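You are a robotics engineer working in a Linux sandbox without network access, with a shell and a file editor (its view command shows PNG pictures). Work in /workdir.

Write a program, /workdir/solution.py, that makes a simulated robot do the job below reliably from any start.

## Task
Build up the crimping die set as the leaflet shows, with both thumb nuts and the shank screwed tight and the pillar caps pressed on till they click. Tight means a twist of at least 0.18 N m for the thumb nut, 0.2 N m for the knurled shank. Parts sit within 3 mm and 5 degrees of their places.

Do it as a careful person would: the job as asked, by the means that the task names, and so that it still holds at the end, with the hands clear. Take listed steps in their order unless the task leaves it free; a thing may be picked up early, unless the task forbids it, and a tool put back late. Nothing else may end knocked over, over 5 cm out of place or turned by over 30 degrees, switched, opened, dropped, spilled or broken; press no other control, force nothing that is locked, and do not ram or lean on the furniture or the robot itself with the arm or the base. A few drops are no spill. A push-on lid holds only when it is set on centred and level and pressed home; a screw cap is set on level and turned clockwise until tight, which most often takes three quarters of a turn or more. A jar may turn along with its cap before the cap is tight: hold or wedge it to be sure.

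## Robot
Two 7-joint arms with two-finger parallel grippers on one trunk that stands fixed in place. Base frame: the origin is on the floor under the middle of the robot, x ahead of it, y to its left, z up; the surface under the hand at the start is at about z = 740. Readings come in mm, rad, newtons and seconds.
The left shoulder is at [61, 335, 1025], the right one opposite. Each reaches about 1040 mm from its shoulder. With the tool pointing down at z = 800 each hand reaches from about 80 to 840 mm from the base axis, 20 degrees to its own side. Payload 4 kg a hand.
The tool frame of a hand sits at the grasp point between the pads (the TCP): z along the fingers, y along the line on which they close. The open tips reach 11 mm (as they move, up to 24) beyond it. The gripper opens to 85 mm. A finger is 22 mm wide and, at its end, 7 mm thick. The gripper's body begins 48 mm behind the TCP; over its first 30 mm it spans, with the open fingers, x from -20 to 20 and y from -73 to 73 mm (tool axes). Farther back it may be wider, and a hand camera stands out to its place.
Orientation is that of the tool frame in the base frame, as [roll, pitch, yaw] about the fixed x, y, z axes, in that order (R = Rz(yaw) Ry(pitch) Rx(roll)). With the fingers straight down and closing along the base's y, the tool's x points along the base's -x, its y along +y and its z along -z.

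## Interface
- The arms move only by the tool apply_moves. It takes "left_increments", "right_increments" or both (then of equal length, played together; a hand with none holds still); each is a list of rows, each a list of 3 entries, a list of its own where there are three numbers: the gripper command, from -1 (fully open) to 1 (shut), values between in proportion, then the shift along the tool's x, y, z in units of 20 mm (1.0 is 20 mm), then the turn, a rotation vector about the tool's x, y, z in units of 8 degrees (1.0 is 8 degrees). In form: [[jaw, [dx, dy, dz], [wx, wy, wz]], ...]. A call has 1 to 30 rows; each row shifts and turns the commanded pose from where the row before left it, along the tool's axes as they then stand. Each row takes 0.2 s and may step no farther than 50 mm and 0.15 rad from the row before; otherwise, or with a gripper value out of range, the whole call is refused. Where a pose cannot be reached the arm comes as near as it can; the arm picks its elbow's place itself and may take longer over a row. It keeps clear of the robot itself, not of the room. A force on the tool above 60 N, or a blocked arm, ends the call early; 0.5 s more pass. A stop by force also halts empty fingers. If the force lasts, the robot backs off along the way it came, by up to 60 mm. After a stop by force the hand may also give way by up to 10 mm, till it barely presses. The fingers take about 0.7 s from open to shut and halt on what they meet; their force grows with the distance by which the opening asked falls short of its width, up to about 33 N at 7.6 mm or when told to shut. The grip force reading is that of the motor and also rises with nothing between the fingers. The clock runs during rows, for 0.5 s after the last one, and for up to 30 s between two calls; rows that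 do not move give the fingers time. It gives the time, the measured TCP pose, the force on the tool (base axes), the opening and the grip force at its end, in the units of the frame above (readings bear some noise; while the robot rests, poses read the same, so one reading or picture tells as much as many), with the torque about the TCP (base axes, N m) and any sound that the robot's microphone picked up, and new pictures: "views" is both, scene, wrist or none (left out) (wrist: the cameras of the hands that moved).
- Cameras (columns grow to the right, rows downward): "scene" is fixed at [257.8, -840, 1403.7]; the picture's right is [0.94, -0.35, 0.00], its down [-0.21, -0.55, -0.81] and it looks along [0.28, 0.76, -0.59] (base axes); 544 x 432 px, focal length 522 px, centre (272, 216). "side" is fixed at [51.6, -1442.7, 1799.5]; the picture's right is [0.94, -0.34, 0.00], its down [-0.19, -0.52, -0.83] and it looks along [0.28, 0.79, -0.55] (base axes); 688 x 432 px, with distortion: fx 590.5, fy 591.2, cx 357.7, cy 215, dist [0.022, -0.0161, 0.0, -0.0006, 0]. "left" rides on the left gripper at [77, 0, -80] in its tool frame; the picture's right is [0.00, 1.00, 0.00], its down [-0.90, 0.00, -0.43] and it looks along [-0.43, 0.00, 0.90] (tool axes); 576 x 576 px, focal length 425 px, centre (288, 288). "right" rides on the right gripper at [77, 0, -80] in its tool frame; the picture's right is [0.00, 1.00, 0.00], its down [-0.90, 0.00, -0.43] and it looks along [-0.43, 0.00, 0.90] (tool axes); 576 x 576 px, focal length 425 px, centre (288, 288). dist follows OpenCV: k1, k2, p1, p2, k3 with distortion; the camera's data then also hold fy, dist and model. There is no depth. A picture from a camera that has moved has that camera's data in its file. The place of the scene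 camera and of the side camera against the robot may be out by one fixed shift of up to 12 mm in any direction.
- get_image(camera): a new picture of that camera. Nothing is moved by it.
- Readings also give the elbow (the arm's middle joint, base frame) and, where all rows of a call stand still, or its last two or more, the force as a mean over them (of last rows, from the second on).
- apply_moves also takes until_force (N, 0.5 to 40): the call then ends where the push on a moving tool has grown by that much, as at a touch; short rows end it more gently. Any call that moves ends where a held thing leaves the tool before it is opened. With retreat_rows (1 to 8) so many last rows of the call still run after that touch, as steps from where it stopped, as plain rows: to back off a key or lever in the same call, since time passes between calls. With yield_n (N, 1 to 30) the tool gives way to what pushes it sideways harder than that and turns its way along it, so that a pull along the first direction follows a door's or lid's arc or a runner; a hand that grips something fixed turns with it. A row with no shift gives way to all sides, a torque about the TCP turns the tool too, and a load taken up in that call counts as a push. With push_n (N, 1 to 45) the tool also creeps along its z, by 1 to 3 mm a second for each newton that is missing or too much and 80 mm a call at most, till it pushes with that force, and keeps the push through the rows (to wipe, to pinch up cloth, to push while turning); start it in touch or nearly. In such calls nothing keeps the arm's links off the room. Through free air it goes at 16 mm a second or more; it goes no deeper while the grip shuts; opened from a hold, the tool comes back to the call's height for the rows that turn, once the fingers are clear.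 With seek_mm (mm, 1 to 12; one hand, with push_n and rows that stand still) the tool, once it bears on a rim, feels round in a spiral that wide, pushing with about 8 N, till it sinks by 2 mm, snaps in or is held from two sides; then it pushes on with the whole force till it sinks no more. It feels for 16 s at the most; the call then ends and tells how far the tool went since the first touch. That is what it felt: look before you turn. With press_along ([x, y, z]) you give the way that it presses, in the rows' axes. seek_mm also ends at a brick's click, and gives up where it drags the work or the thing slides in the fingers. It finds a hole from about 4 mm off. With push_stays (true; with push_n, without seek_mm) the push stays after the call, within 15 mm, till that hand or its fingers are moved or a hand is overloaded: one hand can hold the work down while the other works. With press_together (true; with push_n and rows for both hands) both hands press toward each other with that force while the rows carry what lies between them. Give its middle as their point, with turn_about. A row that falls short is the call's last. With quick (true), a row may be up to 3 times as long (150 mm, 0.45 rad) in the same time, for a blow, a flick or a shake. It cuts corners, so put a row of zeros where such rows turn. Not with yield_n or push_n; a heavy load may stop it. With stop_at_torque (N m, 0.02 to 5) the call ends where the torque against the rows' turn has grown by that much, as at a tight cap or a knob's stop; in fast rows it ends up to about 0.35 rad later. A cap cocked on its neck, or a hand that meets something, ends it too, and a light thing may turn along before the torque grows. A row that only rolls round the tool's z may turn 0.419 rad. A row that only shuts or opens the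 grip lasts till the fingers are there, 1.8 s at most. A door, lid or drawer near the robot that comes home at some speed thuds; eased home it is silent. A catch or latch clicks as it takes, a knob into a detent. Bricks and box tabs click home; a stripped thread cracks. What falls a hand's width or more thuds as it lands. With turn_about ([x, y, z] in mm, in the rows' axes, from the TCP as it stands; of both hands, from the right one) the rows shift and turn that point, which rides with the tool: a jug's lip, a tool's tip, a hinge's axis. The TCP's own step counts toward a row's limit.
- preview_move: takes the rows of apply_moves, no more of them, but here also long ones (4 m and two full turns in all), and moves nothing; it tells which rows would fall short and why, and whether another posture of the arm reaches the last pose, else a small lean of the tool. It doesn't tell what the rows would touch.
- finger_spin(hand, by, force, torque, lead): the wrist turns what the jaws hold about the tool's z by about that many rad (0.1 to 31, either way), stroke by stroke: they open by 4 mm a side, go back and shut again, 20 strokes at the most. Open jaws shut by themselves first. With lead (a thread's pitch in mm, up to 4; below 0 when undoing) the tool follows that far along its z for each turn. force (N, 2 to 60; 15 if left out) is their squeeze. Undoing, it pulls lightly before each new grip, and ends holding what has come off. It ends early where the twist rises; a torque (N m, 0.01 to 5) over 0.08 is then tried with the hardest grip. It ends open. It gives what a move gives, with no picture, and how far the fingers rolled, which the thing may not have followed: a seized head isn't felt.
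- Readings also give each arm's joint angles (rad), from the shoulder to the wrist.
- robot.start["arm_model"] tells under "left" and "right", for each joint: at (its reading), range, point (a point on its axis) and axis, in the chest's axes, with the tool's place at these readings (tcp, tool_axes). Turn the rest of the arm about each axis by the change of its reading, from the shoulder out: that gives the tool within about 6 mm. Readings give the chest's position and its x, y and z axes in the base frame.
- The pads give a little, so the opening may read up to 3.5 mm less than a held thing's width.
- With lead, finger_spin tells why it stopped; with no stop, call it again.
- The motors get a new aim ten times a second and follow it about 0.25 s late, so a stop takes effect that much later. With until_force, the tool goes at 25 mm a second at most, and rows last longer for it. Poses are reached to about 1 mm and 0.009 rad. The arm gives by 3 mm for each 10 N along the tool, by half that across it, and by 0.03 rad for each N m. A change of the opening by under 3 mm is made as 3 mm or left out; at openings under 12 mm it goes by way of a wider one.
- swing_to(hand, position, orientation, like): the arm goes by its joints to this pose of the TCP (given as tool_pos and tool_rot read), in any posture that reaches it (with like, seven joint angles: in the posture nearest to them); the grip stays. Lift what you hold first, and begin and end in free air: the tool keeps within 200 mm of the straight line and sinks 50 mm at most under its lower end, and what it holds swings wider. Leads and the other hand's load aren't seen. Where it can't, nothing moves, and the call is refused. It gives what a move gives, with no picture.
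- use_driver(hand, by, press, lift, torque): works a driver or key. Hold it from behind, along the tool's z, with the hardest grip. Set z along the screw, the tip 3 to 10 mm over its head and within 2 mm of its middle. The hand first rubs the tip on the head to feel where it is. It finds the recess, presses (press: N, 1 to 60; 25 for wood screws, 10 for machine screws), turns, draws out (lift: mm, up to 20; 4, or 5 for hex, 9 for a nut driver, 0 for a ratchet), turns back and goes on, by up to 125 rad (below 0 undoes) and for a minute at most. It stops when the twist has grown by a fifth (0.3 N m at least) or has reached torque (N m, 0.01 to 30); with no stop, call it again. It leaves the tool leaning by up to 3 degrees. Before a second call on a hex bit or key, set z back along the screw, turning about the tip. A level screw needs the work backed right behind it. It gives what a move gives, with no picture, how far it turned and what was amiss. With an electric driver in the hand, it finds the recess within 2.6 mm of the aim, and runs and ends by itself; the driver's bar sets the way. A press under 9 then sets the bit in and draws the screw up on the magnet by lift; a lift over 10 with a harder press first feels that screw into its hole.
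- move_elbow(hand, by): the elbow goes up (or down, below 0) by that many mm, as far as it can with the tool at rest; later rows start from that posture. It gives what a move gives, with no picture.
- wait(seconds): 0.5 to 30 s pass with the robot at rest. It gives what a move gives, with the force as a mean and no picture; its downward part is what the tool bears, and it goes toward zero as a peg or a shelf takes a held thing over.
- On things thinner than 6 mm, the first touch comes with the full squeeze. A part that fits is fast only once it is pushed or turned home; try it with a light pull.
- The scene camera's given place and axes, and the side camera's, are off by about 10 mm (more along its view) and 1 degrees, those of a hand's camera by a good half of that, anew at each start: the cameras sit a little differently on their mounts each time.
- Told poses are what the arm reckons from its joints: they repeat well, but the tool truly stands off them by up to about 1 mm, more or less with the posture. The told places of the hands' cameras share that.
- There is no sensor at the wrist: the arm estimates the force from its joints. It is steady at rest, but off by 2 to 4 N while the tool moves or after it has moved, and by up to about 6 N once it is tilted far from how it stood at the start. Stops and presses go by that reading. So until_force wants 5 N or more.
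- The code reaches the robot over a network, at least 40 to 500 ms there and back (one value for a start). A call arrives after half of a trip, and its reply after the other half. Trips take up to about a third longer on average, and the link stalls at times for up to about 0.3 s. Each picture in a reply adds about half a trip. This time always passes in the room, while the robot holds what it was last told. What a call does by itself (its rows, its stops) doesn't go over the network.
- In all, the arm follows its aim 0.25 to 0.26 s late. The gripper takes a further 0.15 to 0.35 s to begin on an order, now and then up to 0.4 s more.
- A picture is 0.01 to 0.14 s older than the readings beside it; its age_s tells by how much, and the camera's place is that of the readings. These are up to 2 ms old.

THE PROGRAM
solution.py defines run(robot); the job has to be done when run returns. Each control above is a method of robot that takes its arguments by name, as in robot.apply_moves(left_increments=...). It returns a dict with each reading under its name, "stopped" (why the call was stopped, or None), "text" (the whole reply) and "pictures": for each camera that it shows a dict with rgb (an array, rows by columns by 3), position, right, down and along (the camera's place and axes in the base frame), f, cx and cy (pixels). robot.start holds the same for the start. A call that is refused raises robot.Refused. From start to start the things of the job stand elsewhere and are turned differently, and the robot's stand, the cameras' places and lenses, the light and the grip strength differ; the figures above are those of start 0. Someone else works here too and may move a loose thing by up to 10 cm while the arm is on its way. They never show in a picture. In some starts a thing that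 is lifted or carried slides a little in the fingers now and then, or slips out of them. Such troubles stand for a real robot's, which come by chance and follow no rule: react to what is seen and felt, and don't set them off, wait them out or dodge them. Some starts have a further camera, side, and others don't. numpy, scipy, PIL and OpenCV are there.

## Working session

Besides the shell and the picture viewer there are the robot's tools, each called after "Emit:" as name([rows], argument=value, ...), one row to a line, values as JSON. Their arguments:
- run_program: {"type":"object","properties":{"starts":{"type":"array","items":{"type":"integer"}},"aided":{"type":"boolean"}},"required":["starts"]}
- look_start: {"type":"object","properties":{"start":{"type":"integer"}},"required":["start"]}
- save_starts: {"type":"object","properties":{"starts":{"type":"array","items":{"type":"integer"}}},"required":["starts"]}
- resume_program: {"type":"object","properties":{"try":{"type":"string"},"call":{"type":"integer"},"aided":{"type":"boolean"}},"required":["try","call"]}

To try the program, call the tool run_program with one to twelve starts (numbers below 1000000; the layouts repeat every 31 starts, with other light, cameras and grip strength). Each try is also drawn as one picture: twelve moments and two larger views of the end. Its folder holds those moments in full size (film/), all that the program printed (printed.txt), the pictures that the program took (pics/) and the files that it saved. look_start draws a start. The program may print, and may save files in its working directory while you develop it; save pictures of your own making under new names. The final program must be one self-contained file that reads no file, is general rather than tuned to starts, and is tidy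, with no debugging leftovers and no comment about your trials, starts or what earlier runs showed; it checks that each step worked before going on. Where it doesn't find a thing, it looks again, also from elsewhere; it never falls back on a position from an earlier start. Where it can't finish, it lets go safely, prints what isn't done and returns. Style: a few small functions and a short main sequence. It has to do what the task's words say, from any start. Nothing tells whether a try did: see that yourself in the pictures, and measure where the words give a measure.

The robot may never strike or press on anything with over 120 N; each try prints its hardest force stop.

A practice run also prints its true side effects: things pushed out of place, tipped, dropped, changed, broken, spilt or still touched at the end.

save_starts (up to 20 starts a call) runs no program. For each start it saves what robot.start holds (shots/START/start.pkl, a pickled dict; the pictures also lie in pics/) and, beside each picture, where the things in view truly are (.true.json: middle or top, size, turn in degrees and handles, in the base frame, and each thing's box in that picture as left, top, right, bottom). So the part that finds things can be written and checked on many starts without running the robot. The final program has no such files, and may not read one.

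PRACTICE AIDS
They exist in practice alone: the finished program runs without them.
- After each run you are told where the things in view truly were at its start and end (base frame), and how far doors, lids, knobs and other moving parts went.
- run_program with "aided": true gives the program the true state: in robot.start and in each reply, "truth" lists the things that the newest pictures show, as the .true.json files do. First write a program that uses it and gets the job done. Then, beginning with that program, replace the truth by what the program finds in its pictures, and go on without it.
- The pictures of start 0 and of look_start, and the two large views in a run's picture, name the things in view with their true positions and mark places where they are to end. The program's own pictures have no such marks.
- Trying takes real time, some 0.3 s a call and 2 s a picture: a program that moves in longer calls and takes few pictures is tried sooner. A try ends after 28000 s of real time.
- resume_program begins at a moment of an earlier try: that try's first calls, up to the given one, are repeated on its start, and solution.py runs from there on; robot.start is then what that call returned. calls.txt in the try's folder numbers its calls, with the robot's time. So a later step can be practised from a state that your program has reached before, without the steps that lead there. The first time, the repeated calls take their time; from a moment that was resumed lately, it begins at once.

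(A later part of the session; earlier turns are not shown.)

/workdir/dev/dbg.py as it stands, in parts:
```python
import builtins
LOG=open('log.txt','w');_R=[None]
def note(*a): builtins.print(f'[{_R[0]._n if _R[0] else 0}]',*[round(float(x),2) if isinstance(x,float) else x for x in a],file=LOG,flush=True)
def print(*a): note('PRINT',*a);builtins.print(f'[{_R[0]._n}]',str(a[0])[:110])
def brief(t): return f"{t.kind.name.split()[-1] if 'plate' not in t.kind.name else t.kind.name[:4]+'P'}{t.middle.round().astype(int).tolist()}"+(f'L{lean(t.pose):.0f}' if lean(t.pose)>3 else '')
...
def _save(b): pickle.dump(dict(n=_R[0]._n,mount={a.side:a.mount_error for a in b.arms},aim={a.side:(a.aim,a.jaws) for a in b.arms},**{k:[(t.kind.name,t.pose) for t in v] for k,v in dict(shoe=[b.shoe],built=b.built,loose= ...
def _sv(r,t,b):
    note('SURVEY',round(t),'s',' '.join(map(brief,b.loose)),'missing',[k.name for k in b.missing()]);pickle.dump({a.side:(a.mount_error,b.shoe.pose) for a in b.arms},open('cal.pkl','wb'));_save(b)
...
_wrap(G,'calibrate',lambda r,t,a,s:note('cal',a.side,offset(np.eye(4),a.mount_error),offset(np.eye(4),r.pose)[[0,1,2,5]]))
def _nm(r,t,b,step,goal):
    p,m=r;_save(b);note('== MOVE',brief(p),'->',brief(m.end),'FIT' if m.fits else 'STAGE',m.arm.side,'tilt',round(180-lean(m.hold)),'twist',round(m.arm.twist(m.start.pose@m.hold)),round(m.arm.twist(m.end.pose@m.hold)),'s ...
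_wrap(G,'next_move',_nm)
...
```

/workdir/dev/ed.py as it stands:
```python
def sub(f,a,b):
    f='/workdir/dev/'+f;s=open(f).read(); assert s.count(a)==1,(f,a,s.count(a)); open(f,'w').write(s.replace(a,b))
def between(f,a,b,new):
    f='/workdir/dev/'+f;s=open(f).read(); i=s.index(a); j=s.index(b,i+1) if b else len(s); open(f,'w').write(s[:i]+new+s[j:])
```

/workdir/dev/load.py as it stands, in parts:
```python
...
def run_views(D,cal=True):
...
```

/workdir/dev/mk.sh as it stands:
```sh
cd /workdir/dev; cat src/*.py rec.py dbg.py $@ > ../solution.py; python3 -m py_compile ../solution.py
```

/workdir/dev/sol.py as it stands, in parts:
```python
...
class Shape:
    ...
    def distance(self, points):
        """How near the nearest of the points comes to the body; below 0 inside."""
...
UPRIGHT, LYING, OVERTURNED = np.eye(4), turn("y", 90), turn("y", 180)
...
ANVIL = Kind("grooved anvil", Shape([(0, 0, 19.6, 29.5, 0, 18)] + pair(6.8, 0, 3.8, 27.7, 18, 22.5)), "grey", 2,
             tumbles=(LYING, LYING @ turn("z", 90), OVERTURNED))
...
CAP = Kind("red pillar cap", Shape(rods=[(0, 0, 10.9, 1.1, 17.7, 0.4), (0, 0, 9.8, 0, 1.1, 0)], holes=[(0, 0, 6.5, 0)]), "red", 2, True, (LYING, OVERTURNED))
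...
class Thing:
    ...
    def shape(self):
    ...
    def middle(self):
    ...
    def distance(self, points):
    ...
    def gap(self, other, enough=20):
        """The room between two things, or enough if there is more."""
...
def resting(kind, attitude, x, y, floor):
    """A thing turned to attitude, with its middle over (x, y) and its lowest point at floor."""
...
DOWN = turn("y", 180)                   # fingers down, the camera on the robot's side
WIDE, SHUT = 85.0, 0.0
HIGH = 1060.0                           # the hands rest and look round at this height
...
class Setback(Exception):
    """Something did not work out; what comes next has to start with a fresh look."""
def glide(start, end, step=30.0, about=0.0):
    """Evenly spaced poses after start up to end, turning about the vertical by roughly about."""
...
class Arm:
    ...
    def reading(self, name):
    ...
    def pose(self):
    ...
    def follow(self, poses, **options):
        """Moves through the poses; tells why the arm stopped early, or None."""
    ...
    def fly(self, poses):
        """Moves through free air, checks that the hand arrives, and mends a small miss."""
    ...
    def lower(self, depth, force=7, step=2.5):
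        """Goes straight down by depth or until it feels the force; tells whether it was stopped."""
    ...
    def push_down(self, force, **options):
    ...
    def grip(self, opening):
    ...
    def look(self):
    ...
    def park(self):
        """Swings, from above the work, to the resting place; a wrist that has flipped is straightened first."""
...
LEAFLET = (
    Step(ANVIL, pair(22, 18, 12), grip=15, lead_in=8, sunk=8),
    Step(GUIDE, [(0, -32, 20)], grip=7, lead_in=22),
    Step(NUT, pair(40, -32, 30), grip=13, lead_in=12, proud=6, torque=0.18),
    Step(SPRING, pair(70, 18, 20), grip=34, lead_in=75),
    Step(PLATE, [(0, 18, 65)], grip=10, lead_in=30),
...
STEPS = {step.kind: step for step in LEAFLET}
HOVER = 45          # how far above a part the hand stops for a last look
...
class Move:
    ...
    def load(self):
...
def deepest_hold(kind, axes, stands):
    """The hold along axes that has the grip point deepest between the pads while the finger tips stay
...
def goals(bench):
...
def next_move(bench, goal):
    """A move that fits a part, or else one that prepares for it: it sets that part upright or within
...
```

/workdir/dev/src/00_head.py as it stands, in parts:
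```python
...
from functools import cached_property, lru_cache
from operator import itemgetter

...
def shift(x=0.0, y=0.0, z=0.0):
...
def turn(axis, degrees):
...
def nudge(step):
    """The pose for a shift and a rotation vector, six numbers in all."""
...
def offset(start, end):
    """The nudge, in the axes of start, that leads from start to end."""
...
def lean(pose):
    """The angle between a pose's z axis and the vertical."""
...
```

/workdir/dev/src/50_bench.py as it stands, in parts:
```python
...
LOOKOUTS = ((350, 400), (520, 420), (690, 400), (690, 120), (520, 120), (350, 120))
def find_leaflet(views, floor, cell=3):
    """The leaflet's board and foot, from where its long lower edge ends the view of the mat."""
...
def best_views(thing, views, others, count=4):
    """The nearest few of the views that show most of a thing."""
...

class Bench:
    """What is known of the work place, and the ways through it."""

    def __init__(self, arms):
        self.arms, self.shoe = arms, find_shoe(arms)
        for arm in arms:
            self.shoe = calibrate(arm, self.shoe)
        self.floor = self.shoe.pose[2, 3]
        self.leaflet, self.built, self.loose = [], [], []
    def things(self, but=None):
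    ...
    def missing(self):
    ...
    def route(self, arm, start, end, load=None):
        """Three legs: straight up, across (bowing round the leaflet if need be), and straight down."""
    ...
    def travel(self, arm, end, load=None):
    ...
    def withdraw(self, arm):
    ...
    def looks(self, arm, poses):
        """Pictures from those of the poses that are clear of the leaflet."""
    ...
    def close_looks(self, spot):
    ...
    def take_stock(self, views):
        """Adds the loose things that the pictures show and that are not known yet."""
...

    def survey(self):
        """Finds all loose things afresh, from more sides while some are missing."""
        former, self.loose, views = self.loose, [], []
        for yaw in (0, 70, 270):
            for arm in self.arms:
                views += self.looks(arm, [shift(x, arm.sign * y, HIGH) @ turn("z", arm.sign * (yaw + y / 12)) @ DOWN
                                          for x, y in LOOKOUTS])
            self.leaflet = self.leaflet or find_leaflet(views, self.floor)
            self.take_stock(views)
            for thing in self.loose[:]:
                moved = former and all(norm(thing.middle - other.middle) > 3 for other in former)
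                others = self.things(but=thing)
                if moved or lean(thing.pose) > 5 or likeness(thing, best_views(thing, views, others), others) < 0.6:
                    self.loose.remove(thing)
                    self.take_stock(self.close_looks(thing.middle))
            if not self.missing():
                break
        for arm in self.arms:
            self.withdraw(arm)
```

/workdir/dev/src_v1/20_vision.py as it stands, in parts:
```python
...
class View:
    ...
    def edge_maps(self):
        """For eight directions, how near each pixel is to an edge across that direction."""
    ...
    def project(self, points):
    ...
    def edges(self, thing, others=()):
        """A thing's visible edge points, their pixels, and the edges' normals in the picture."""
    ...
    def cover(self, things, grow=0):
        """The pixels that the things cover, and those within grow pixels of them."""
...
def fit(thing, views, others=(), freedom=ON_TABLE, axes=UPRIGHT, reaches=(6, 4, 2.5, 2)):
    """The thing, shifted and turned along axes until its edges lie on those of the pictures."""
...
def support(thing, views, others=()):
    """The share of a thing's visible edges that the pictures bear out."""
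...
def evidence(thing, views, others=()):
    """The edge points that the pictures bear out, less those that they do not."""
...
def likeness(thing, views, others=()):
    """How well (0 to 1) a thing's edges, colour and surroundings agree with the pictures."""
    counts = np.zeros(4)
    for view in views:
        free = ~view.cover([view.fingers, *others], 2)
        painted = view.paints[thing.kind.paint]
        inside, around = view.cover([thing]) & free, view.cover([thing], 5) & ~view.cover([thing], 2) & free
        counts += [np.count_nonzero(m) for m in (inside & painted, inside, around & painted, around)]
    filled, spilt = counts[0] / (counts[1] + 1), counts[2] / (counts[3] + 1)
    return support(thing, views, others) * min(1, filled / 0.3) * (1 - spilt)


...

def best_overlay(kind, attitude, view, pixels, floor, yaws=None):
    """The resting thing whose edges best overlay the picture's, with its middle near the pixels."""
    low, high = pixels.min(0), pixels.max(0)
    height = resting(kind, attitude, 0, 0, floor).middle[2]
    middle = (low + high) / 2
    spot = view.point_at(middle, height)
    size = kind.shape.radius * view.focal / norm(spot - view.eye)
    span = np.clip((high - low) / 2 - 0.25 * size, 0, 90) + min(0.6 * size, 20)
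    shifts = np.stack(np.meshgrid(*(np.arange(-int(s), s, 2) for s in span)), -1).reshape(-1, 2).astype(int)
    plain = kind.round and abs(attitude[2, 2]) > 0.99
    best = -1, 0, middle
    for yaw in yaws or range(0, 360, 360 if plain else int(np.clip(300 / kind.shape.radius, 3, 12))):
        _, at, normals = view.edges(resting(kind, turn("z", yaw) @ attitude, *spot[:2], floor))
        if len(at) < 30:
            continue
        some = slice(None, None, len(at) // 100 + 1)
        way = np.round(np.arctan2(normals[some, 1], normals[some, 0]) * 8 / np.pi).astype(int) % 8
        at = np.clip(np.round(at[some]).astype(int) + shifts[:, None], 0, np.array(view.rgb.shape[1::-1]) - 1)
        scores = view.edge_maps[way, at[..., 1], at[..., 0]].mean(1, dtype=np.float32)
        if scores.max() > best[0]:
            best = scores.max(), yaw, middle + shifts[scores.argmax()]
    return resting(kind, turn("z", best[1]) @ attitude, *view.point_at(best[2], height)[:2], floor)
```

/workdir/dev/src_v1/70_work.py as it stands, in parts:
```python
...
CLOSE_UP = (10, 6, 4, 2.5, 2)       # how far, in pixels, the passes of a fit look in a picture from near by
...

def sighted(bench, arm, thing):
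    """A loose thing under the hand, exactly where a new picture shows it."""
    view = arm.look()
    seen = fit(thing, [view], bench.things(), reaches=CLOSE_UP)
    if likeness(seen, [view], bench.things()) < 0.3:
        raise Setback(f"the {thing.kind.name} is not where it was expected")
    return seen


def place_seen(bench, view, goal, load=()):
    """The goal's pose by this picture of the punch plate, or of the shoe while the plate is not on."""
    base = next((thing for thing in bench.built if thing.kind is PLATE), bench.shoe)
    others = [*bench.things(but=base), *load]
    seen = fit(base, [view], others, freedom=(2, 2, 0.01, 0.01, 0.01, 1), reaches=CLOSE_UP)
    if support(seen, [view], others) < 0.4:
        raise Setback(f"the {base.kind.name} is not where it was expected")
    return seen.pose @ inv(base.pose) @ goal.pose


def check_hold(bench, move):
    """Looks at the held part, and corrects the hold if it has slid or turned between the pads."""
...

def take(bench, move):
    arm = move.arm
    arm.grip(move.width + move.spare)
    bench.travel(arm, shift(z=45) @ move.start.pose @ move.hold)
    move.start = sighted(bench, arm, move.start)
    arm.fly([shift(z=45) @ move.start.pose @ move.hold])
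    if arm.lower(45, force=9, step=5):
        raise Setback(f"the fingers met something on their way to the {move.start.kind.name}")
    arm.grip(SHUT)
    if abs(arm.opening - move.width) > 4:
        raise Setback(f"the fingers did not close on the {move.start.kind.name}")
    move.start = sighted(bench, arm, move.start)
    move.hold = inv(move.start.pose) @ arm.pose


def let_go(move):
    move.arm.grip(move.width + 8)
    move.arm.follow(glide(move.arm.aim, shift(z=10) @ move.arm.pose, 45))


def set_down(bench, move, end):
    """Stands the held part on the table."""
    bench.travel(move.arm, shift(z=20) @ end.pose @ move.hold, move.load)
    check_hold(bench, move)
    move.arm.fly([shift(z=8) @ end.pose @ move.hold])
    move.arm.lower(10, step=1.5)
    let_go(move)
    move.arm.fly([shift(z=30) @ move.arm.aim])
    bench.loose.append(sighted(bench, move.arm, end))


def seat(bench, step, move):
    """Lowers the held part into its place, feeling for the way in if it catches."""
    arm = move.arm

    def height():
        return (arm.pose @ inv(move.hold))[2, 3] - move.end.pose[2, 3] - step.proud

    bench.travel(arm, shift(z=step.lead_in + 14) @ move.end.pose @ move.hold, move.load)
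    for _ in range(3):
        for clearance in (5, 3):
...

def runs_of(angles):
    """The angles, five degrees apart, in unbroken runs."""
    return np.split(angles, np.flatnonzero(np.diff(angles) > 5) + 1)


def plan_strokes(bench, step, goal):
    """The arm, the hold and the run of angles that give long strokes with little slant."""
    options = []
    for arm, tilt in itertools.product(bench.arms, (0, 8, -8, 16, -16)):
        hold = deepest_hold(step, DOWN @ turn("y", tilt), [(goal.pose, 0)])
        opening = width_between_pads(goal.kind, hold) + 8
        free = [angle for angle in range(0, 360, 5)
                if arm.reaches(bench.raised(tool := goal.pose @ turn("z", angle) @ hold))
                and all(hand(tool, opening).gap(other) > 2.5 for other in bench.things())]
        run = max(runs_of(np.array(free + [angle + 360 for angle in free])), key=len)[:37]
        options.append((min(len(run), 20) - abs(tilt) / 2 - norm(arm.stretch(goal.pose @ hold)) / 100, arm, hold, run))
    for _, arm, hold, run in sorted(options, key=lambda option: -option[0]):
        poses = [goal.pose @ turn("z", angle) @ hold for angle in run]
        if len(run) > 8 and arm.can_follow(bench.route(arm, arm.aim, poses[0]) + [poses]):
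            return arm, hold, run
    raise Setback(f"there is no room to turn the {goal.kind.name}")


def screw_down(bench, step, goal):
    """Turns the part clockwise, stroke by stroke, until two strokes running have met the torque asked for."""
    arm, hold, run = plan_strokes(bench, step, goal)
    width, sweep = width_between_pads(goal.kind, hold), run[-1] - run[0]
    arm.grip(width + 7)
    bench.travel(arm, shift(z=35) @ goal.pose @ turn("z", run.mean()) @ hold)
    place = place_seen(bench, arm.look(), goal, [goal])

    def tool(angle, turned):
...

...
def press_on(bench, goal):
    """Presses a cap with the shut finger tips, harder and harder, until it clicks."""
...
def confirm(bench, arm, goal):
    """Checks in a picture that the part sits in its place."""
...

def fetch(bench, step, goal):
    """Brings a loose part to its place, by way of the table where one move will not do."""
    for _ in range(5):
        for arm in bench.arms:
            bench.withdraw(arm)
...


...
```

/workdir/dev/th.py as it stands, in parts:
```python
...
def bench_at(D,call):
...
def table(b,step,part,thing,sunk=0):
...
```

```bash
cd /workdir/dev; python3 - <<'E'
from ed import *
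V='src/20_vision.py'
sub(V,'''    filled, spilt = counts[0] / (counts[1] + 1), counts[2] / (counts[3] + 1)
''','''    filled, spilt = (counts[0] + 0.3 * counts[4]) / (counts[1] + counts[4] + 1), counts[2] / (counts[3] + 50)
''')
sub(V,'counts = np.zeros(4)','counts = np.zeros(5)')
sub(V,'''        inside, around = view.cover([thing]) & free, view.cover([thing], 5) & ~view.cover([thing], 2) & free
        counts += [np.count_nonzero(m) for m in (inside & painted, inside, around & painted, around)]''','''        whole = view.cover([thing])
        inside, around = whole & free, view.cover([thing], 5) & ~view.cover([thing], 2) & free
        counts += [np.count_nonzero(m) for m in (inside & painted, inside, around & painted, around, whole & ~free)]''')
sub(V,'''def best_overlay(''','''def compass(normals):
    """Which of the eight edge maps each normal belongs to."""
    return np.round(np.arctan2(normals[:, 1], normals[:, 0]) * 8 / np.pi).astype(int) % 8


def best_overlay(''')
sub(V,'''        way = np.round(np.arctan2(normals[some, 1], normals[some, 0]) * 8 / np.pi).astype(int) % 8
''','')
sub(V,'view.edge_maps[way, at','view.edge_maps[compass(normals[some]), at')
B='src/50_bench.py'
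sub(B,'''class Bench:''','''def strange_edges(view, known):
    """A picture's edge maps without the edges of the known things."""
    mask = np.zeros(view.edge_maps.shape, np.uint8)
    for thing in known:
        _, pixels, normals = view.edges(thing, known)
        for step in (-1, 0, 1):
            mask[(compass(normals) + step) % 8, *np.round(pixels).astype(int).T[::-1]] = 1
    mask = np.array([cv2.dilate(layer, np.ones((5, 5), np.uint8)) for layer in mask]) > 0
    mask |= view.cover([view.fingers], 10) | view.cover([thing for thing in known if thing.shape.radius < 40], 1)
    return np.float32(view.edge_maps * ~mask)


def rough_poses(kind, views, maps, die_set):
    """For each way that a part might lie on the die set: how well it overlays the maps where it does so best, and the part there."""
    shoe = die_set[0]
    grid = np.mgrid[-140:141:2.5, -90:91:2.5, :1].reshape(3, -1).T @ shoe.pose[:3, :3].T
    levels = {round(thing.pose[2, 3] + 2 * thing.shape.boxes[0][1][2]) for thing in die_set if thing.shape.radius > 40}
    maps = [np.array([cv2.GaussianBlur(layer, (0, 0), 1.5) for layer in layers]) for layers in maps]
    for attitude, level in itertools.product((UPRIGHT, *kind.tumbles), {shoe.bottom, *levels}):
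        for yaw in range(0, 360, 360 if kind.round and abs(attitude[2, 2]) > 0.99 else int(400 / kind.shape.radius)):
            thing, scores = resting(kind, turn("z", yaw) @ attitude, *shoe.pose[:2, 3], level), 0
            for view, layers in zip(views, maps):
                points, _, normals = view.edges(thing)
                some = slice(None, None, len(points) // 30 + 1)
                at = np.clip(view.project(points[some] + grid[:, None]) + 0.5, 0, 2 * view.centre).astype(int)
                scores += layers[compass(normals[some]), at[..., 1], at[..., 0]].sum(1) / (len(points[some]) + 1)
            yield scores.max(), Thing(kind, shift(*grid[scores.argmax()]) @ thing.pose)


def search_die_set(kind, views, known, die_set):
    """A part that has fallen on the die set or against it, however it lies; else None."""
    maps = [strange_edges(view, known) for view in views]
    dice = np.random.default_rng(0)

    def refined(thing):
        thing, score = fit(thing, views, known, (10, 10, 10, 30, 30, 30), reaches=(8, 5, 3, 2)), 0
        for view, layers in zip(views, maps):
            _, pixels, normals = view.edges(thing, known)
            score += layers[compass(normals), *np.round(pixels).astype(int).T[::-1]].sum()
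        solid = all(thing.gap(other, 1) > -4.5 for other in known)
        return solid * min(2 * score, score + evidence(thing, views, known)), thing

    def jiggled(thing):
        step = dice.normal(size=6) * np.repeat([2.5, 300 / kind.shape.radius], 3)
        return Thing(kind, shift(*thing.middle) @ nudge(step) @ shift(*-thing.middle) @ thing.pose)

    best = [refined(thing) for _, thing in nlargest(30, rough_poses(kind, views, maps, die_set), itemgetter(0))]
    for keep in (12, 8, 6, 4, 3, 2):
        best = [max([leader] + [refined(jiggled(leader[1])) for _ in range(4)], key=itemgetter(0))
                for leader in nlargest(keep, best, itemgetter(0))]
    score, thing = max(best, key=itemgetter(0))
    note("die set search", thing.middle, lean(thing.pose), score, support(thing, views, known))
    return thing if score > 3 * kind.shape.radius and support(thing, views, known) > 0.55 else None


class Bench:''')
between(B,'    def survey(',None,'''    def find_fallen(self, goal):
        """Looks on the die set for the part that was bound for goal, which may also be in its place."""
        views, known = self.close_looks(self.shoe.pose[:3, 3] + (0, 0, 40)), self.things()
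        part = max((fit(Thing(goal.kind, shift(z=up) @ goal.pose), views, known, (0.5, 0.5, 2, 0.3, 0.3, 1)) for up in (0, 3, 6)),
                   key=lambda thing: evidence(thing, views, known))
        note("at goal?", offset(goal.pose, part.pose), support(part, views, known), evidence(part, views, known))
        if support(part, views, known) < 0.6:
            part = search_die_set(goal.kind, views, known, [self.shoe, *self.built])
        self.loose += [part] if part else []

    def survey(self, goal=None):
        """Finds all loose things afresh, from more sides while some are missing."""
        former, self.loose, views = self.loose, [], []
        for yaw in (0, 70, 270):
            for arm in self.arms:
                views += self.looks(arm, [shift(x, arm.sign * y, HIGH) @ turn("z", arm.sign * (yaw + y / 12)) @ DOWN
                                          for x, y in LOOKOUTS])
            self.leaflet = self.leaflet or find_leaflet(views, self.floor)
            self.take_stock(views)
            for thing in self.loose[:]:
                moved = former and all(norm(thing.middle - other.middle) > 3 for other in former)
                others = self.things(but=thing)
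                if moved or lean(thing.pose) > 5 or likeness(thing, best_views(thing, views, others), others) < 0.6:
                    self.loose.remove(thing)
                    self.take_stock(self.close_looks(thing.middle))
            if goal and goal.kind in self.missing():
                self.find_fallen(goal)
            if not self.missing():
                break
        for arm in self.arms:
            self.withdraw(arm)


''')
sub('src/00_head.py','from operator','from heapq import nlargest\nfrom operator')
W='src/70_work.py'
between(W,'def sighted','def place_seen','''def sighted(bench, arm, thing):
    """A loose thing under the hand, exactly where and which way round a new picture shows it."""
    view, others = arm.look(), bench.things()
    seen = fit(thing, [view], others, reaches=CLOSE_UP)
    if any(attitude is OVERTURNED for attitude in thing.kind.tumbles) and arm.jaws != SHUT:
        reverse = Thing(thing.kind, seen.pose @ shift(z=2 * thing.shape.middle[2]) @ OVERTURNED)
        reverse = fit(reverse, [view], others, reaches=CLOSE_UP)
        note("flip", evidence(reverse, [view], others) - evidence(seen, [view], others))
        if evidence(reverse, [view], others) > evidence(seen, [view], others) + 3:
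            seen = reverse
    if likeness(seen, [view], others) < 0.3:
        raise Setback(f"the {thing.kind.name} is not where it was expected")
    return seen


''')
between(W,'def take(','def runs_of','''def take(bench, move):
    """Grips the part; tells False instead if from near by it proves to lie the other way round."""
    arm, name = move.arm, move.part.kind.name
    arm.grip(move.width + move.spare)
    bench.travel(arm, shift(z=HOVER) @ move.start.pose @ move.hold)
    planned, move.start = move.start, sighted(bench, arm, move.start)
    if lean(inv(planned.pose) @ move.start.pose) > 90:
        return False
    arm.fly([shift(z=HOVER) @ move.start.pose @ move.hold])
    if arm.lower(HOVER, force=9, step=5):
        raise Setback(f"the fingers met something on their way to the {name}")
    arm.grip(SHUT)
    if abs(arm.opening - move.width) > 4:
        raise Setback(f"the fingers did not close on the {name}")
    move.start = sighted(bench, arm, move.start)
    move.hold = inv(move.start.pose) @ arm.pose
    return True


def let_go(move):
    move.arm.grip(max(move.width, move.arm.opening) + 8)
    move.arm.follow([shift(z=10) @ move.arm.aim])


def set_down(bench, move, end):
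    """Stands the held part on the table."""
    bench.travel(move.arm, shift(z=20) @ end.pose @ move.hold, move.load)
    check_hold(bench, move)
    move.arm.fly([shift(z=8) @ end.pose @ move.hold])
    move.arm.lower(10, step=1.5)


def seat(bench, move):
    """Lowers the held part into its place, feeling for the way in if it catches."""
    arm, step = move.arm, STEPS[move.part.kind]

    def height():
        return (arm.pose @ inv(move.hold))[2, 3] - move.end.pose[2, 3] - step.proud

    bench.travel(arm, shift(z=step.lead_in + 14) @ move.end.pose @ move.hold, move.load)
    for _ in range(3):
        for clearance in (5, 3):
            view = check_hold(bench, move)
            place = place_seen(bench, view, move.end, [Thing(step.kind, view.tool @ inv(move.hold))])
            above = shift(z=step.lead_in + clearance) @ place @ move.hold
            arm.fly([above])
        for force in (7, 10):
            if height() > 2:
                arm.lower(height() + force / 2, force)
                note("lowered", height(), offset(place, arm.pose @ inv(move.hold)), arm.reading("force"))
        check_hold(bench, move)
        if height() > 2:
            arm.push_down(9, seek_mm=4)
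            note("sought", height(), offset(place, arm.pose @ inv(move.hold)), arm.reply["stopped"])
            check_hold(bench, move)
        if abs(height()) < 2.5:
            return
        arm.follow(glide(arm.aim, shift(z=6) @ above, 10))
    raise Setback(f"the {step.kind.name} would not go into its place")


def carry(bench, move):
    """Makes the move; tells whether the part is then on the die set. One that will not go on is put back."""
    bench.loose.remove(move.part)
    try:
        if not take(bench, move):
            bench.loose.append(move.start)
            return False
        try:
            seat(bench, move) if move.fits else set_down(bench, move, move.end)
        except Setback:
            if move.arm.opening > move.width - 5:
                set_down(bench, move, move.start)
            raise
    finally:
        if move.arm.jaws == SHUT:
            let_go(move)
    if not move.fits:
        move.arm.fly([shift(z=30) @ move.arm.aim])
        bench.loose.append(sighted(bench, move.arm, move.end))
    return move.fits


''')
between(W,'def fetch(',None,'''def fetch(bench, goal):
    """Brings a loose part to its place, by way of the table where one move will not do. Gives
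    the arm that is then above it, or None if the part was there already."""
    for part in bench.loose:
        miss = part.middle - goal.middle
        if part.kind is goal.kind and norm(miss[:2]) < 2 and miss[2] < STEPS[goal.kind].proud + 2 and lean(part.pose) < 4:
            return bench.loose.remove(part)
    for _ in range(8):
        for arm in bench.arms:
            bench.withdraw(arm)
            arm.sounds = ""
        move = next_move(bench, goal)
        if carry(bench, move):
            return move.arm
    raise Setback(f"the {goal.kind.name} could not be brought within reach of its place")


def install(bench, goal, tries=8):
    """Fits, fastens and checks one part; after a setback it looks round and goes on from what it finds."""
    for left in reversed(range(tries)):
        try:
            arm = fetch(bench, goal)
            if STEPS[goal.kind].torque:
                arm = screw_down(bench, goal)
            elif goal.kind is CAP:
                arm = press_on(bench, goal)
            if arm:
                confirm(bench, arm, goal)
            return bench.built.append(goal)
        except Setback as setback:
            if not left:
                raise
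            print(f"{setback}; looking again")
            bench.survey(goal)


def run(robot):
    arms, bench = [Arm(robot, "right"), Arm(robot, "left")], None
    try:
        for arm in arms:
            arm.park()
        bench = Bench(arms)
        bench.survey()
        for goal in goals(bench):
            install(bench, goal)
        print("The die set is built.")
    except (Setback, robot.Refused) as setback:
        to_do = [step.kind.name for step in LEAFLET for _ in step.places][len(bench.built) if bench else 0:]
        print(f"Stopped: {setback}. Not done: {', '.join(to_do)}.")
    for arm in arms if bench else ():
        bench.withdraw(arm)
''')
sub(W,'def plan_strokes(bench, step, goal)','def plan_strokes(bench, goal)')
sub(W,'deepest_hold(step, DOWN','deepest_hold(goal.kind, DOWN')
sub(W,'def screw_down(bench, step, goal)','def screw_down(bench, goal)')
sub(W,'    arm, hold, run = plan_strokes(bench, step, goal)','    step, (arm, hold, run) = STEPS[goal.kind], plan_strokes(bench, goal)')
sub('dbg.py','''def _nm(r,t,b,step,goal):
    p,m=r;''','''def _nm(m,t,b,goal):
    p=m.part;''')
sub('dbg.py',"'spare',m.spare,","'spare',m.spare,'cost',round(m.cost),")
sub('dbg.py','def _sv(r,t,b):','def _sv(r,t,b,*a):')
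sub('dbg.py',"builtins.print(f'[{_R[0]._n}]',str(a[0])[:110])","_Q.append(a[0]);(not str(a[0]).endswith('again')) and builtins.print(f'[{_R[0]._n}] setbacks {len(_Q)-1}:',str(a[0])[:110])")
sub('dbg.py','_R=[None]','_R=[None];_Q=[]')
open('dbg.py','a').write('''_ff=Bench.find_fallen
def _ff2(b,goal):
    _save(b);note('FALLEN',goal.kind.name);_ff(b,goal)
Bench.find_fallen=_ff2
''')
E
python3 --version
cat > chaos.py <<'E'
# dev only: drop parts on purpose to practise the recovery
_tr=Bench.travel;_rng=np.random.default_rng();_n={}
def _travel(b,arm,end,load=None):
    over=load and b.shoe.distance(end[None,:3,3]*(1,1,0)+(0,0,750))<30
    if over and _rng.random()<CHAOS and _n.setdefault(len(b.built),0)<1:
        _n[len(b.built)]+=1
        P=sum(b.route(arm,arm.aim,end,load),[]);P=[q for p0,p1 in zip(P,P[1:]) for q in glide(p0,p1,10)]
        ok=[i for i,p in enumerate(P) if i>4 and (b.shoe.distance(p[None,:3,3]*(1,1,0)+(0,0,750))<15)==OVER] or [len(P)-1]
        i=_rng.choice(ok);arm.fly(P[:i:2]+[P[i]]);note('DROP',load.kind.name,i,len(P));arm.grip(arm.opening+6);arm.follow([arm.aim]*3);arm.grip(SHUT)
        raise Setback('dropped')
    _tr(b,arm,end,load)
Bench.travel=_travel
E
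echo "CHAOS,OVER=0.4,True" > c1.py; sh mk.sh chaos.py c1.py; python3 - <<'E'
from th import *
sol.note=print
D='../runs/017_start6';V=[v for v in run_views(D) if 100<v.call<228];b=bench_at(D,247)
V=best_views(b.shoe,V,[],4);t=time.time()
r=search_die_set(ANVIL,V,b.things(),[b.shoe]);print(time.time()-t)
E
```

```text
Python 3.13.15
die set search [613.18  17.52 772.89] 85.58076732021594 581.577311298516 0.6219680314737879
19.045578718185425
```

```bash
cd /workdir/dev; python3 - <<'E'
from ed import *
sub('src/50_bench.py','''        for step in (-1, 0, 1):
            mask[(compass(normals) + step) % 8, *np.round(pixels).astype(int).T[::-1]] = 1
''','''        columns, rows = np.round(pixels).astype(int).T
        mask[(compass(normals) + [[-1], [0], [1]]) % 8, rows, columns] = 1
''')
sub('src/50_bench.py','''            score += layers[compass(normals), *np.round(pixels).astype(int).T[::-1]].sum()
''','''            columns, rows = np.round(pixels).astype(int).T
            score += layers[compass(normals), rows, columns].sum()
''')
E
sh mk.sh chaos.py c1.py; python3 - <<'E'
from th import *
sol.note=print
D='../runs/017_start6';V=[v for v in run_views(D) if 100<v.call<228];b=bench_at(D,247)
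V=best_views(b.shoe,V,[],4);t=time.time()
r=search_die_set(ANVIL,V,b.things(),[b.shoe]);print(time.time()-t)
E
python3 -m pyflakes sol.py 2>&1 | head
```

```text
die set search [613.18  17.52 772.89] 85.58076732021594 581.577311298516 0.6219680314737879
18.19002604484558
python3.13: No module named pyflakes
```

Emit:
run_program(starts=[0,2,7,9,13,16,19,21], aided=true)

```text
start 0: the program ran to its end; ended at 8216 s after 3354 calls; force stops 0; side effects: none; picture: runs/019_start0/film.png
truly, at the start (base frame, mm): brass strip guide middle [682.0, 213.0, 745.0], turned 34.0 degrees; punch plate middle [349.0, -336.0, 763.0], turned -85.0 degrees; backing plate middle [601.0, -258.0, 745.0], turned 33.0 degrees; grooved anvil middle [462.0, -83.0, 751.0], turned -41.0 degrees; blue die spring middle [393.0, 166.0, 762.0], turned 107.0 degrees; curling punch middle [741.0, -21.0, 763.0], turned 37.0 degrees; grooved anvil middle [488.0, 109.0, 751.0], turned -89.0 degrees; blue die spring middle [664.0, 133.0, 762.0], turned 46.0 degrees; curling punch middle [508.0, -233.0, 763.0], turned 78.0 degrees; thumb nut middle [526.0, 46.0, 747.0], turned -179.0 degrees; red pillar cap middle [733.0, -424.0, 749.0], turned 164.0 degrees; thumb nut middle [599.0, 87.0, 747.0], turned 149.0 degrees; red pillar cap middle [666.0, -496.0, 749.0], turned 20.0 degrees; knurled shank middle [745.0, 41.0, 756.0], turned -154.0 degrees
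truly, at the end (base frame, mm): brass strip guide middle [585.0, -99.0, 765.0], turned -90.0 degrees; punch plate middle [561.0, -166.0, 799.0], turned 54.0 degrees; backing plate middle [601.0, -258.0, 745.0], turned 33.0 degrees; grooved anvil middle [636.0, -78.0, 763.0], turned -89.0 degrees; blue die spring middle [636.0, -170.0, 782.0], turned -83.0 degrees; curling punch middle [741.0, -21.0, 763.0], turned 37.0 degrees; grooved anvil middle [635.0, -122.0, 763.0], turned -90.0 degrees; blue die spring middle [635.0, -30.0, 782.0], turned 38.0 degrees; curling punch middle [508.0, -233.0, 763.0], turned 78.0 degrees; thumb nut middle [585.0, -60.0, 777.0], turned 153.0 degrees; red pillar cap middle [733.0, -424.0, 749.0], turned 164.0 degrees; thumb nut middle [585.0, -140.0, 777.0], turned 96.0 degrees; red pillar cap middle [666.0, -496.0, 749.0], turned 20.0 degrees; knurled shank middle [745.0, 41.0, 756.0], turned -154.0 degrees
[3354] setbacks 15: Stopped: no punch plate was found. Not done: punch plate, curling punch, curling punch, backing plate, knurled

start 2: the program ran to its end; ended at 2438 s after 1332 calls; force stops 0; side effects: none; picture: runs/019_start2/film.png
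truly, at the start (base frame, mm): brass strip guide middle [869.0, 274.0, 745.0], turned -10.0 degrees; punch plate middle [733.0, -26.0, 763.0], turned -113.0 degrees; backing plate middle [560.0, -161.0, 745.0], turned 129.0 degrees; grooved anvil middle [520.0, 31.0, 751.0], turned 30.0 degrees; blue die spring middle [759.0, 177.0, 762.0], turned -36.0 degrees; curling punch middle [448.0, -248.0, 763.0], turned -62.0 degrees; grooved anvil middle [441.0, -155.0, 751.0], turned 107.0 degrees; blue die spring middle [534.0, 246.0, 762.0], turned 39.0 degrees; curling punch middle [402.0, -295.0, 763.0], turned 77.0 degrees; thumb nut middle [463.0, 96.0, 747.0], turned 110.0 degrees; red pillar cap middle [667.0, -287.0, 749.0], turned 60.0 degrees; thumb nut middle [672.0, 210.0, 747.0], turned -69.0 degrees; red pillar cap middle [571.0, -323.0, 749.0], turned -7.0 degrees; knurled shank middle [645.0, 262.0, 756.0], turned -77.0 degrees
truly, at the end (base frame, mm): brass strip guide middle [585.0, 1.0, 765.0], turned -90.0 degrees; punch plate middle [635.0, -1.0, 828.0], turned -90.0 degrees; backing plate middle [634.0, 0.0, 834.0], turned 90.0 degrees; grooved anvil middle [634.0, -22.0, 763.0], turned 90.0 degrees; blue die spring middle [636.0, -70.0, 782.0], turned -52.0 degrees; curling punch middle [635.0, 22.0, 806.0], turned 28.0 degrees; grooved anvil middle [635.0, 22.0, 763.0], turned 90.0 degrees; blue die spring middle [636.0, 70.0, 782.0], turned 38.0 degrees; curling punch middle [634.0, -23.0, 806.0], turned 2.0 degrees; thumb nut middle [585.0, 40.0, 777.0], turned 94.0 degrees; red pillar cap middle [635.0, -70.0, 832.0], turned -23.0 degrees; thumb nut middle [585.0, -40.0, 777.0], turned 158.0 degrees; red pillar cap middle [635.0,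 70.0, 832.0], turned 83.0 degrees; knurled shank middle [635.0, 0.0, 855.0], turned -65.0 degrees
[1330] setbacks 4: The die set is built.

start 7: the program ran to its end; ended at 1173 s after 590 calls; force stops 0; side effects: none; picture: runs/019_start7/film.png
truly, at the start (base frame, mm): brass strip guide middle [706.0, 327.0, 745.0], turned 89.0 degrees; punch plate middle [529.0, -300.0, 763.0], turned 83.0 degrees; backing plate middle [470.0, -117.0, 745.0], turned -167.0 degrees; grooved anvil middle [409.0, 85.0, 751.0], turned -85.0 degrees; blue die spring middle [747.0, 200.0, 762.0], turned -23.0 degrees; curling punch middle [753.0, -258.0, 763.0], turned -149.0 degrees; grooved anvil middle [578.0, 390.0, 751.0], turned -159.0 degrees; blue die spring middle [575.0, 147.0, 762.0], turned -143.0 degrees; curling punch middle [643.0, -192.0, 763.0], turned 25.0 degrees; thumb nut middle [507.0, 20.0, 747.0], turned -44.0 degrees; red pillar cap middle [730.0, -390.0, 749.0], turned 110.0 degrees; thumb nut middle [442.0, 244.0, 747.0], turned 79.0 degrees; red pillar cap middle [436.0, -175.0, 749.0], turned -44.0 degrees; knurled shank middle [431.0, 25.0, 756.0], turned 43.0 degrees
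truly, at the end (base frame, mm): brass strip guide middle [600.0, 142.0, 750.0], turned 32.0 degrees; punch plate middle [529.0, -300.0, 763.0], turned 83.0 degrees; backing plate middle [470.0, -117.0, 745.0], turned -167.0 degrees; grooved anvil middle [635.0, -22.0, 763.0], turned -88.0 degrees; blue die spring middle [747.0, 200.0, 762.0], turned -23.0 degrees; curling punch middle [753.0, -258.0, 763.0], turned -149.0 degrees; grooved anvil middle [635.0, 22.0, 763.0], turned 89.0 degrees; blue die spring middle [565.0, 165.0, 762.0], turned -127.0 degrees; curling punch middle [643.0, -192.0, 763.0], turned 25.0 degrees; thumb nut middle [507.0, 20.0, 747.0], turned -44.0 degrees; red pillar cap middle [730.0, -390.0, 749.0], turned 110.0 degrees; thumb nut middle [442.0, 244.0, 747.0], turned 79.0 degrees; red pillar cap middle [436.0, -175.0, 749.0], turned -44.0 degrees; knurled shank middle [431.0, 25.0, 756.0], turned 43.0 degrees
[590] setbacks 8: Stopped: no brass strip guide can be taken where it lies. Not done: brass strip guide, thumb nut, thumb nut, b

start 9: the program ran to its end; ended at 3484 s after 1438 calls; force stops 0; side effects: none; picture: runs/019_start9/film.png
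truly, at the start (base frame, mm): brass strip guide middle [674.0, 200.0, 745.0], turned -71.0 degrees; punch plate middle [603.0, -321.0, 763.0], turned 49.0 degrees; backing plate middle [710.0, -128.0, 745.0], turned 81.0 degrees; grooved anvil middle [412.0, 100.0, 751.0], turned 103.0 degrees; blue die spring middle [748.0, 14.0, 762.0], turned 15.0 degrees; curling punch middle [733.0, -33.0, 763.0], turned -124.0 degrees; grooved anvil middle [680.0, 83.0, 751.0], turned -155.0 degrees; blue die spring middle [514.0, 53.0, 762.0], turned 80.0 degrees; curling punch middle [464.0, -36.0, 763.0], turned 111.0 degrees; thumb nut middle [552.0, 285.0, 747.0], turned 74.0 degrees; red pillar cap middle [669.0, -442.0, 749.0], turned 114.0 degrees; thumb nut middle [385.0, 255.0, 747.0], turned -165.0 degrees; red pillar cap middle [428.0, -346.0, 749.0], turned -165.0 degrees; knurled shank middle [503.0, 197.0, 756.0], turned 176.0 degrees; crimping die set leaflet middle [917.0, -104.0, 873.0], turned -86.0 degrees
truly, at the end (base frame, mm): brass strip guide middle [585.0, -50.0, 765.0], turned -90.0 degrees; punch plate middle [636.0, -50.0, 828.0], turned 90.0 degrees; backing plate middle [553.0, -30.0, 755.0], turned -88.0 degrees; grooved anvil middle [636.0, -28.0, 763.0], turned 90.0 degrees; blue die spring middle [636.0, -120.0, 782.0], turned -8.0 degrees; curling punch middle [636.0, -72.0, 806.0], turned 116.0 degrees; grooved anvil middle [636.0, -72.0, 763.0], turned -90.0 degrees; blue die spring middle [636.0, 20.0, 782.0], turned 117.0 degrees; curling punch middle [635.0, -28.0, 806.0], turned -147.0 degrees; thumb nut middle [585.0, -90.0, 777.0], turned -12.0 degrees; red pillar cap middle [669.0, -442.0, 749.0], turned 114.0 degrees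; thumb nut middle [585.0, -10.0, 777.0], turned 145.0 degrees; red pillar cap middle [428.0, -346.0, 749.0], turned -165.0 degrees; knurled shank middle [503.0, 197.0, 756.0], turned 176.0 degrees
[1438] setbacks 10: Stopped: no backing plate can be taken where it lies. Not done: backing plate, knurled shank, red pillar cap,

start 13: the program ran to its end; ended at 1506 s after 635 calls; force stops 0; side effects: none; picture: runs/019_start13/film.png
truly, at the start (base frame, mm): brass strip guide middle [622.0, 194.0, 745.0], turned 18.0 degrees; punch plate middle [481.0, -95.0, 763.0], turned -129.0 degrees; backing plate middle [644.0, -202.0, 745.0], turned -44.0 degrees; grooved anvil middle [563.0, 262.0, 751.0], turned 135.0 degrees; blue die spring middle [816.0, 350.0, 762.0], turned 66.0 degrees; curling punch middle [752.0, 17.0, 763.0], turned 55.0 degrees; grooved anvil middle [511.0, 36.0, 751.0], turned 4.0 degrees; blue die spring middle [427.0, 380.0, 762.0], turned 79.0 degrees; curling punch middle [609.0, -340.0, 763.0], turned -166.0 degrees; thumb nut middle [623.0, 277.0, 747.0], turned 174.0 degrees; red pillar cap middle [832.0, -170.0, 749.0], turned -58.0 degrees; thumb nut middle [737.0, 134.0, 747.0], turned 123.0 degrees; red pillar cap middle [551.0, -255.0, 749.0], turned -91.0 degrees; knurled shank middle [406.0, 153.0, 756.0], turned 131.0 degrees
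truly, at the end (base frame, mm): brass strip guide middle [629.0, 77.0, 770.0], turned -20.0 degrees; punch plate middle [481.0, -95.0, 763.0], turned -129.0 degrees; backing plate middle [644.0, -202.0, 745.0], turned -44.0 degrees; grooved anvil middle [686.0, -22.0, 763.0], turned -90.0 degrees; blue die spring middle [816.0, 350.0, 762.0], turned 66.0 degrees; curling punch middle [752.0, 17.0, 763.0], turned 55.0 degrees; grooved anvil middle [685.0, 22.0, 763.0], turned -88.0 degrees; blue die spring middle [427.0, 380.0, 762.0], turned 79.0 degrees; curling punch middle [609.0, -340.0, 763.0], turned -166.0 degrees; thumb nut middle [623.0, 277.0, 747.0], turned 174.0 degrees; red pillar cap middle [832.0, -170.0, 749.0], turned -58.0 degrees; thumb nut middle [737.0, 134.0, 747.0], turned 123.0 degrees; red pillar cap middle [551.0, -255.0, 749.0], turned -91.0 degrees; knurled shank middle [406.0, 153.0, 756.0], turned 131.0 degrees
[635] setbacks 9: Stopped: no brass strip guide can be taken where it lies. Not done: brass strip guide, thumb nut, thumb nut, b

start 16: the program ran to its end; ended at 2727 s after 1263 calls; force stops 0; side effects: none; picture: runs/019_start16/film.png
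truly, at the start (base frame, mm): brass strip guide middle [574.0, 116.0, 745.0], turned 143.0 degrees; punch plate middle [526.0, -172.0, 763.0], turned 2.0 degrees; backing plate middle [902.0, -349.0, 745.0], turned 135.0 degrees; grooved anvil middle [741.0, 223.0, 751.0], turned 138.0 degrees; blue die spring middle [598.0, 399.0, 762.0], turned -25.0 degrees; curling punch middle [827.0, -179.0, 763.0], turned 93.0 degrees; grooved anvil middle [518.0, -101.0, 751.0], turned -176.0 degrees; blue die spring middle [691.0, 103.0, 762.0], turned 87.0 degrees; curling punch middle [690.0, -207.0, 763.0], turned -88.0 degrees; thumb nut middle [857.0, 317.0, 747.0], turned 110.0 degrees; red pillar cap middle [740.0, -166.0, 749.0], turned 31.0 degrees; thumb nut middle [500.0, -4.0, 747.0], turned -94.0 degrees; red pillar cap middle [567.0, -447.0, 749.0], turned -11.0 degrees; knurled shank middle [617.0, 250.0, 756.0], turned -28.0 degrees
truly, at the end (base frame, mm): brass strip guide middle [636.0, -50.0, 765.0], turned 90.0 degrees; punch plate middle [526.0, -172.0, 763.0], turned 2.0 degrees; backing plate middle [902.0, -349.0, 745.0], turned 135.0 degrees; grooved anvil middle [685.0, -72.0, 763.0], turned 90.0 degrees; blue die spring middle [685.0, 20.0, 782.0], turned -53.0 degrees; curling punch middle [827.0, -179.0, 763.0], turned 93.0 degrees; grooved anvil middle [686.0, -27.0, 763.0], turned 90.0 degrees; blue die spring middle [660.0, -95.0, 772.0], turned -175.0 degrees; curling punch middle [690.0, -207.0, 763.0], turned -88.0 degrees; thumb nut middle [635.0, -90.0, 777.0], turned -3.0 degrees; red pillar cap middle [740.0, -166.0, 749.0], turned 31.0 degrees; thumb nut middle [635.0, -10.0, 777.0], turned -86.0 degrees; red pillar cap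 middle [567.0, -447.0, 749.0], turned -11.0 degrees; knurled shank middle [617.0, 250.0, 756.0], turned -28.0 degrees
[1263] setbacks 10: Stopped: no blue die spring can be taken where it lies. Not done: blue die spring, punch plate, curling punch,

start 19: the program ran to its end; ended at 2862 s after 1293 calls; force stops 0; side effects: none; picture: runs/019_start19/film.png
truly, at the start (base frame, mm): brass strip guide middle [603.0, 368.0, 745.0], turned 65.0 degrees; punch plate middle [534.0, -327.0, 763.0], turned 33.0 degrees; backing plate middle [478.0, -159.0, 745.0], turned 15.0 degrees; grooved anvil middle [714.0, -126.0, 751.0], turned -174.0 degrees; blue die spring middle [722.0, -7.0, 762.0], turned 118.0 degrees; curling punch middle [668.0, -295.0, 763.0], turned 145.0 degrees; grooved anvil middle [627.0, 122.0, 751.0], turned 43.0 degrees; blue die spring middle [897.0, 128.0, 762.0], turned 65.0 degrees; curling punch middle [674.0, -259.0, 763.0], turned 95.0 degrees; thumb nut middle [463.0, -47.0, 747.0], turned 143.0 degrees; red pillar cap middle [728.0, -539.0, 749.0], turned 3.0 degrees; thumb nut middle [751.0, 77.0, 747.0], turned 19.0 degrees; red pillar cap middle [527.0, -101.0, 749.0], turned 31.0 degrees; knurled shank middle [409.0, 315.0, 756.0], turned 147.0 degrees; crimping die set leaflet middle [892.0, -179.0, 873.0], turned -80.0 degrees
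truly, at the end (base frame, mm): brass strip guide middle [586.0, -100.0, 765.0], turned -90.0 degrees; punch plate middle [534.0, -327.0, 763.0], turned 33.0 degrees; backing plate middle [478.0, -159.0, 745.0], turned 15.0 degrees; grooved anvil middle [635.0, -122.0, 763.0], turned 90.0 degrees; blue die spring middle [676.0, 8.0, 752.0], turned -130.0 degrees; curling punch middle [668.0, -295.0, 763.0], turned 145.0 degrees; grooved anvil middle [635.0, -78.0, 763.0], turned -90.0 degrees; blue die spring middle [897.0, 128.0, 762.0], turned 65.0 degrees; curling punch middle [674.0, -259.0, 763.0], turned 95.0 degrees; thumb nut middle [585.0, -60.0, 777.0], turned 131.0 degrees; red pillar cap middle [728.0, -539.0, 749.0], turned 3.0 degrees; thumb nut middle [585.0, -140.0, 777.0], turned -39.0 degrees; red pillar cap middle [527.0, -101.0, 749.0], turned 31.0 degrees; knurled shank middle [409.0, 315.0, 756.0], turned 147.0 degrees
[1293] setbacks 9: Stopped: no blue die spring can be taken where it lies. Not done: blue die spring, blue die spring, punch plat

start 21: the program ran to its end; ended at 3135 s after 1700 calls; force stops 0; side effects: none; picture: runs/019_start21/film.png
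truly, at the start (base frame, mm): brass strip guide middle [741.0, 157.0, 745.0], turned -172.0 degrees; punch plate middle [496.0, -147.0, 763.0], turned -170.0 degrees; backing plate middle [452.0, 68.0, 745.0], turned 135.0 degrees; grooved anvil middle [686.0, 337.0, 751.0], turned 104.0 degrees; blue die spring middle [529.0, 164.0, 762.0], turned 94.0 degrees; curling punch middle [771.0, -35.0, 763.0], turned -91.0 degrees; grooved anvil middle [624.0, -107.0, 751.0], turned -11.0 degrees; blue die spring middle [516.0, 431.0, 762.0], turned -58.0 degrees; curling punch middle [883.0, -211.0, 763.0], turned -171.0 degrees; thumb nut middle [491.0, 211.0, 747.0], turned -72.0 degrees; red pillar cap middle [494.0, -296.0, 749.0], turned 88.0 degrees; thumb nut middle [394.0, 268.0, 747.0], turned 120.0 degrees; red pillar cap middle [671.0, -379.0, 749.0], turned -40.0 degrees; knurled shank middle [554.0, 245.0, 756.0], turned 148.0 degrees
truly, at the end (base frame, mm): brass strip guide middle [586.0, 50.0, 765.0], turned 90.0 degrees; punch plate middle [635.0, 49.0, 828.0], turned 90.0 degrees; backing plate middle [634.0, 49.0, 834.0], turned 89.0 degrees; grooved anvil middle [635.0, 28.0, 763.0], turned -90.0 degrees; blue die spring middle [635.0, 120.0, 782.0], turned 97.0 degrees; curling punch middle [634.0, 27.0, 806.0], turned -39.0 degrees; grooved anvil middle [636.0, 72.0, 763.0], turned -90.0 degrees; blue die spring middle [636.0, -20.0, 782.0], turned 128.0 degrees; curling punch middle [635.0, 71.0, 806.0], turned -111.0 degrees; thumb nut middle [585.0, 90.0, 777.0], turned -88.0 degrees; red pillar cap middle [635.0, 120.0, 832.0], turned 162.0 degrees; thumb nut middle [585.0, 10.0, 777.0], turned 91.0 degrees; red pillar cap middle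 [635.0, -20.0, 832.0], turned 49.0 degrees; knurled shank middle [635.0, 49.0, 855.0], turned 159.0 degrees
[1698] setbacks 11: The die set is built.
```

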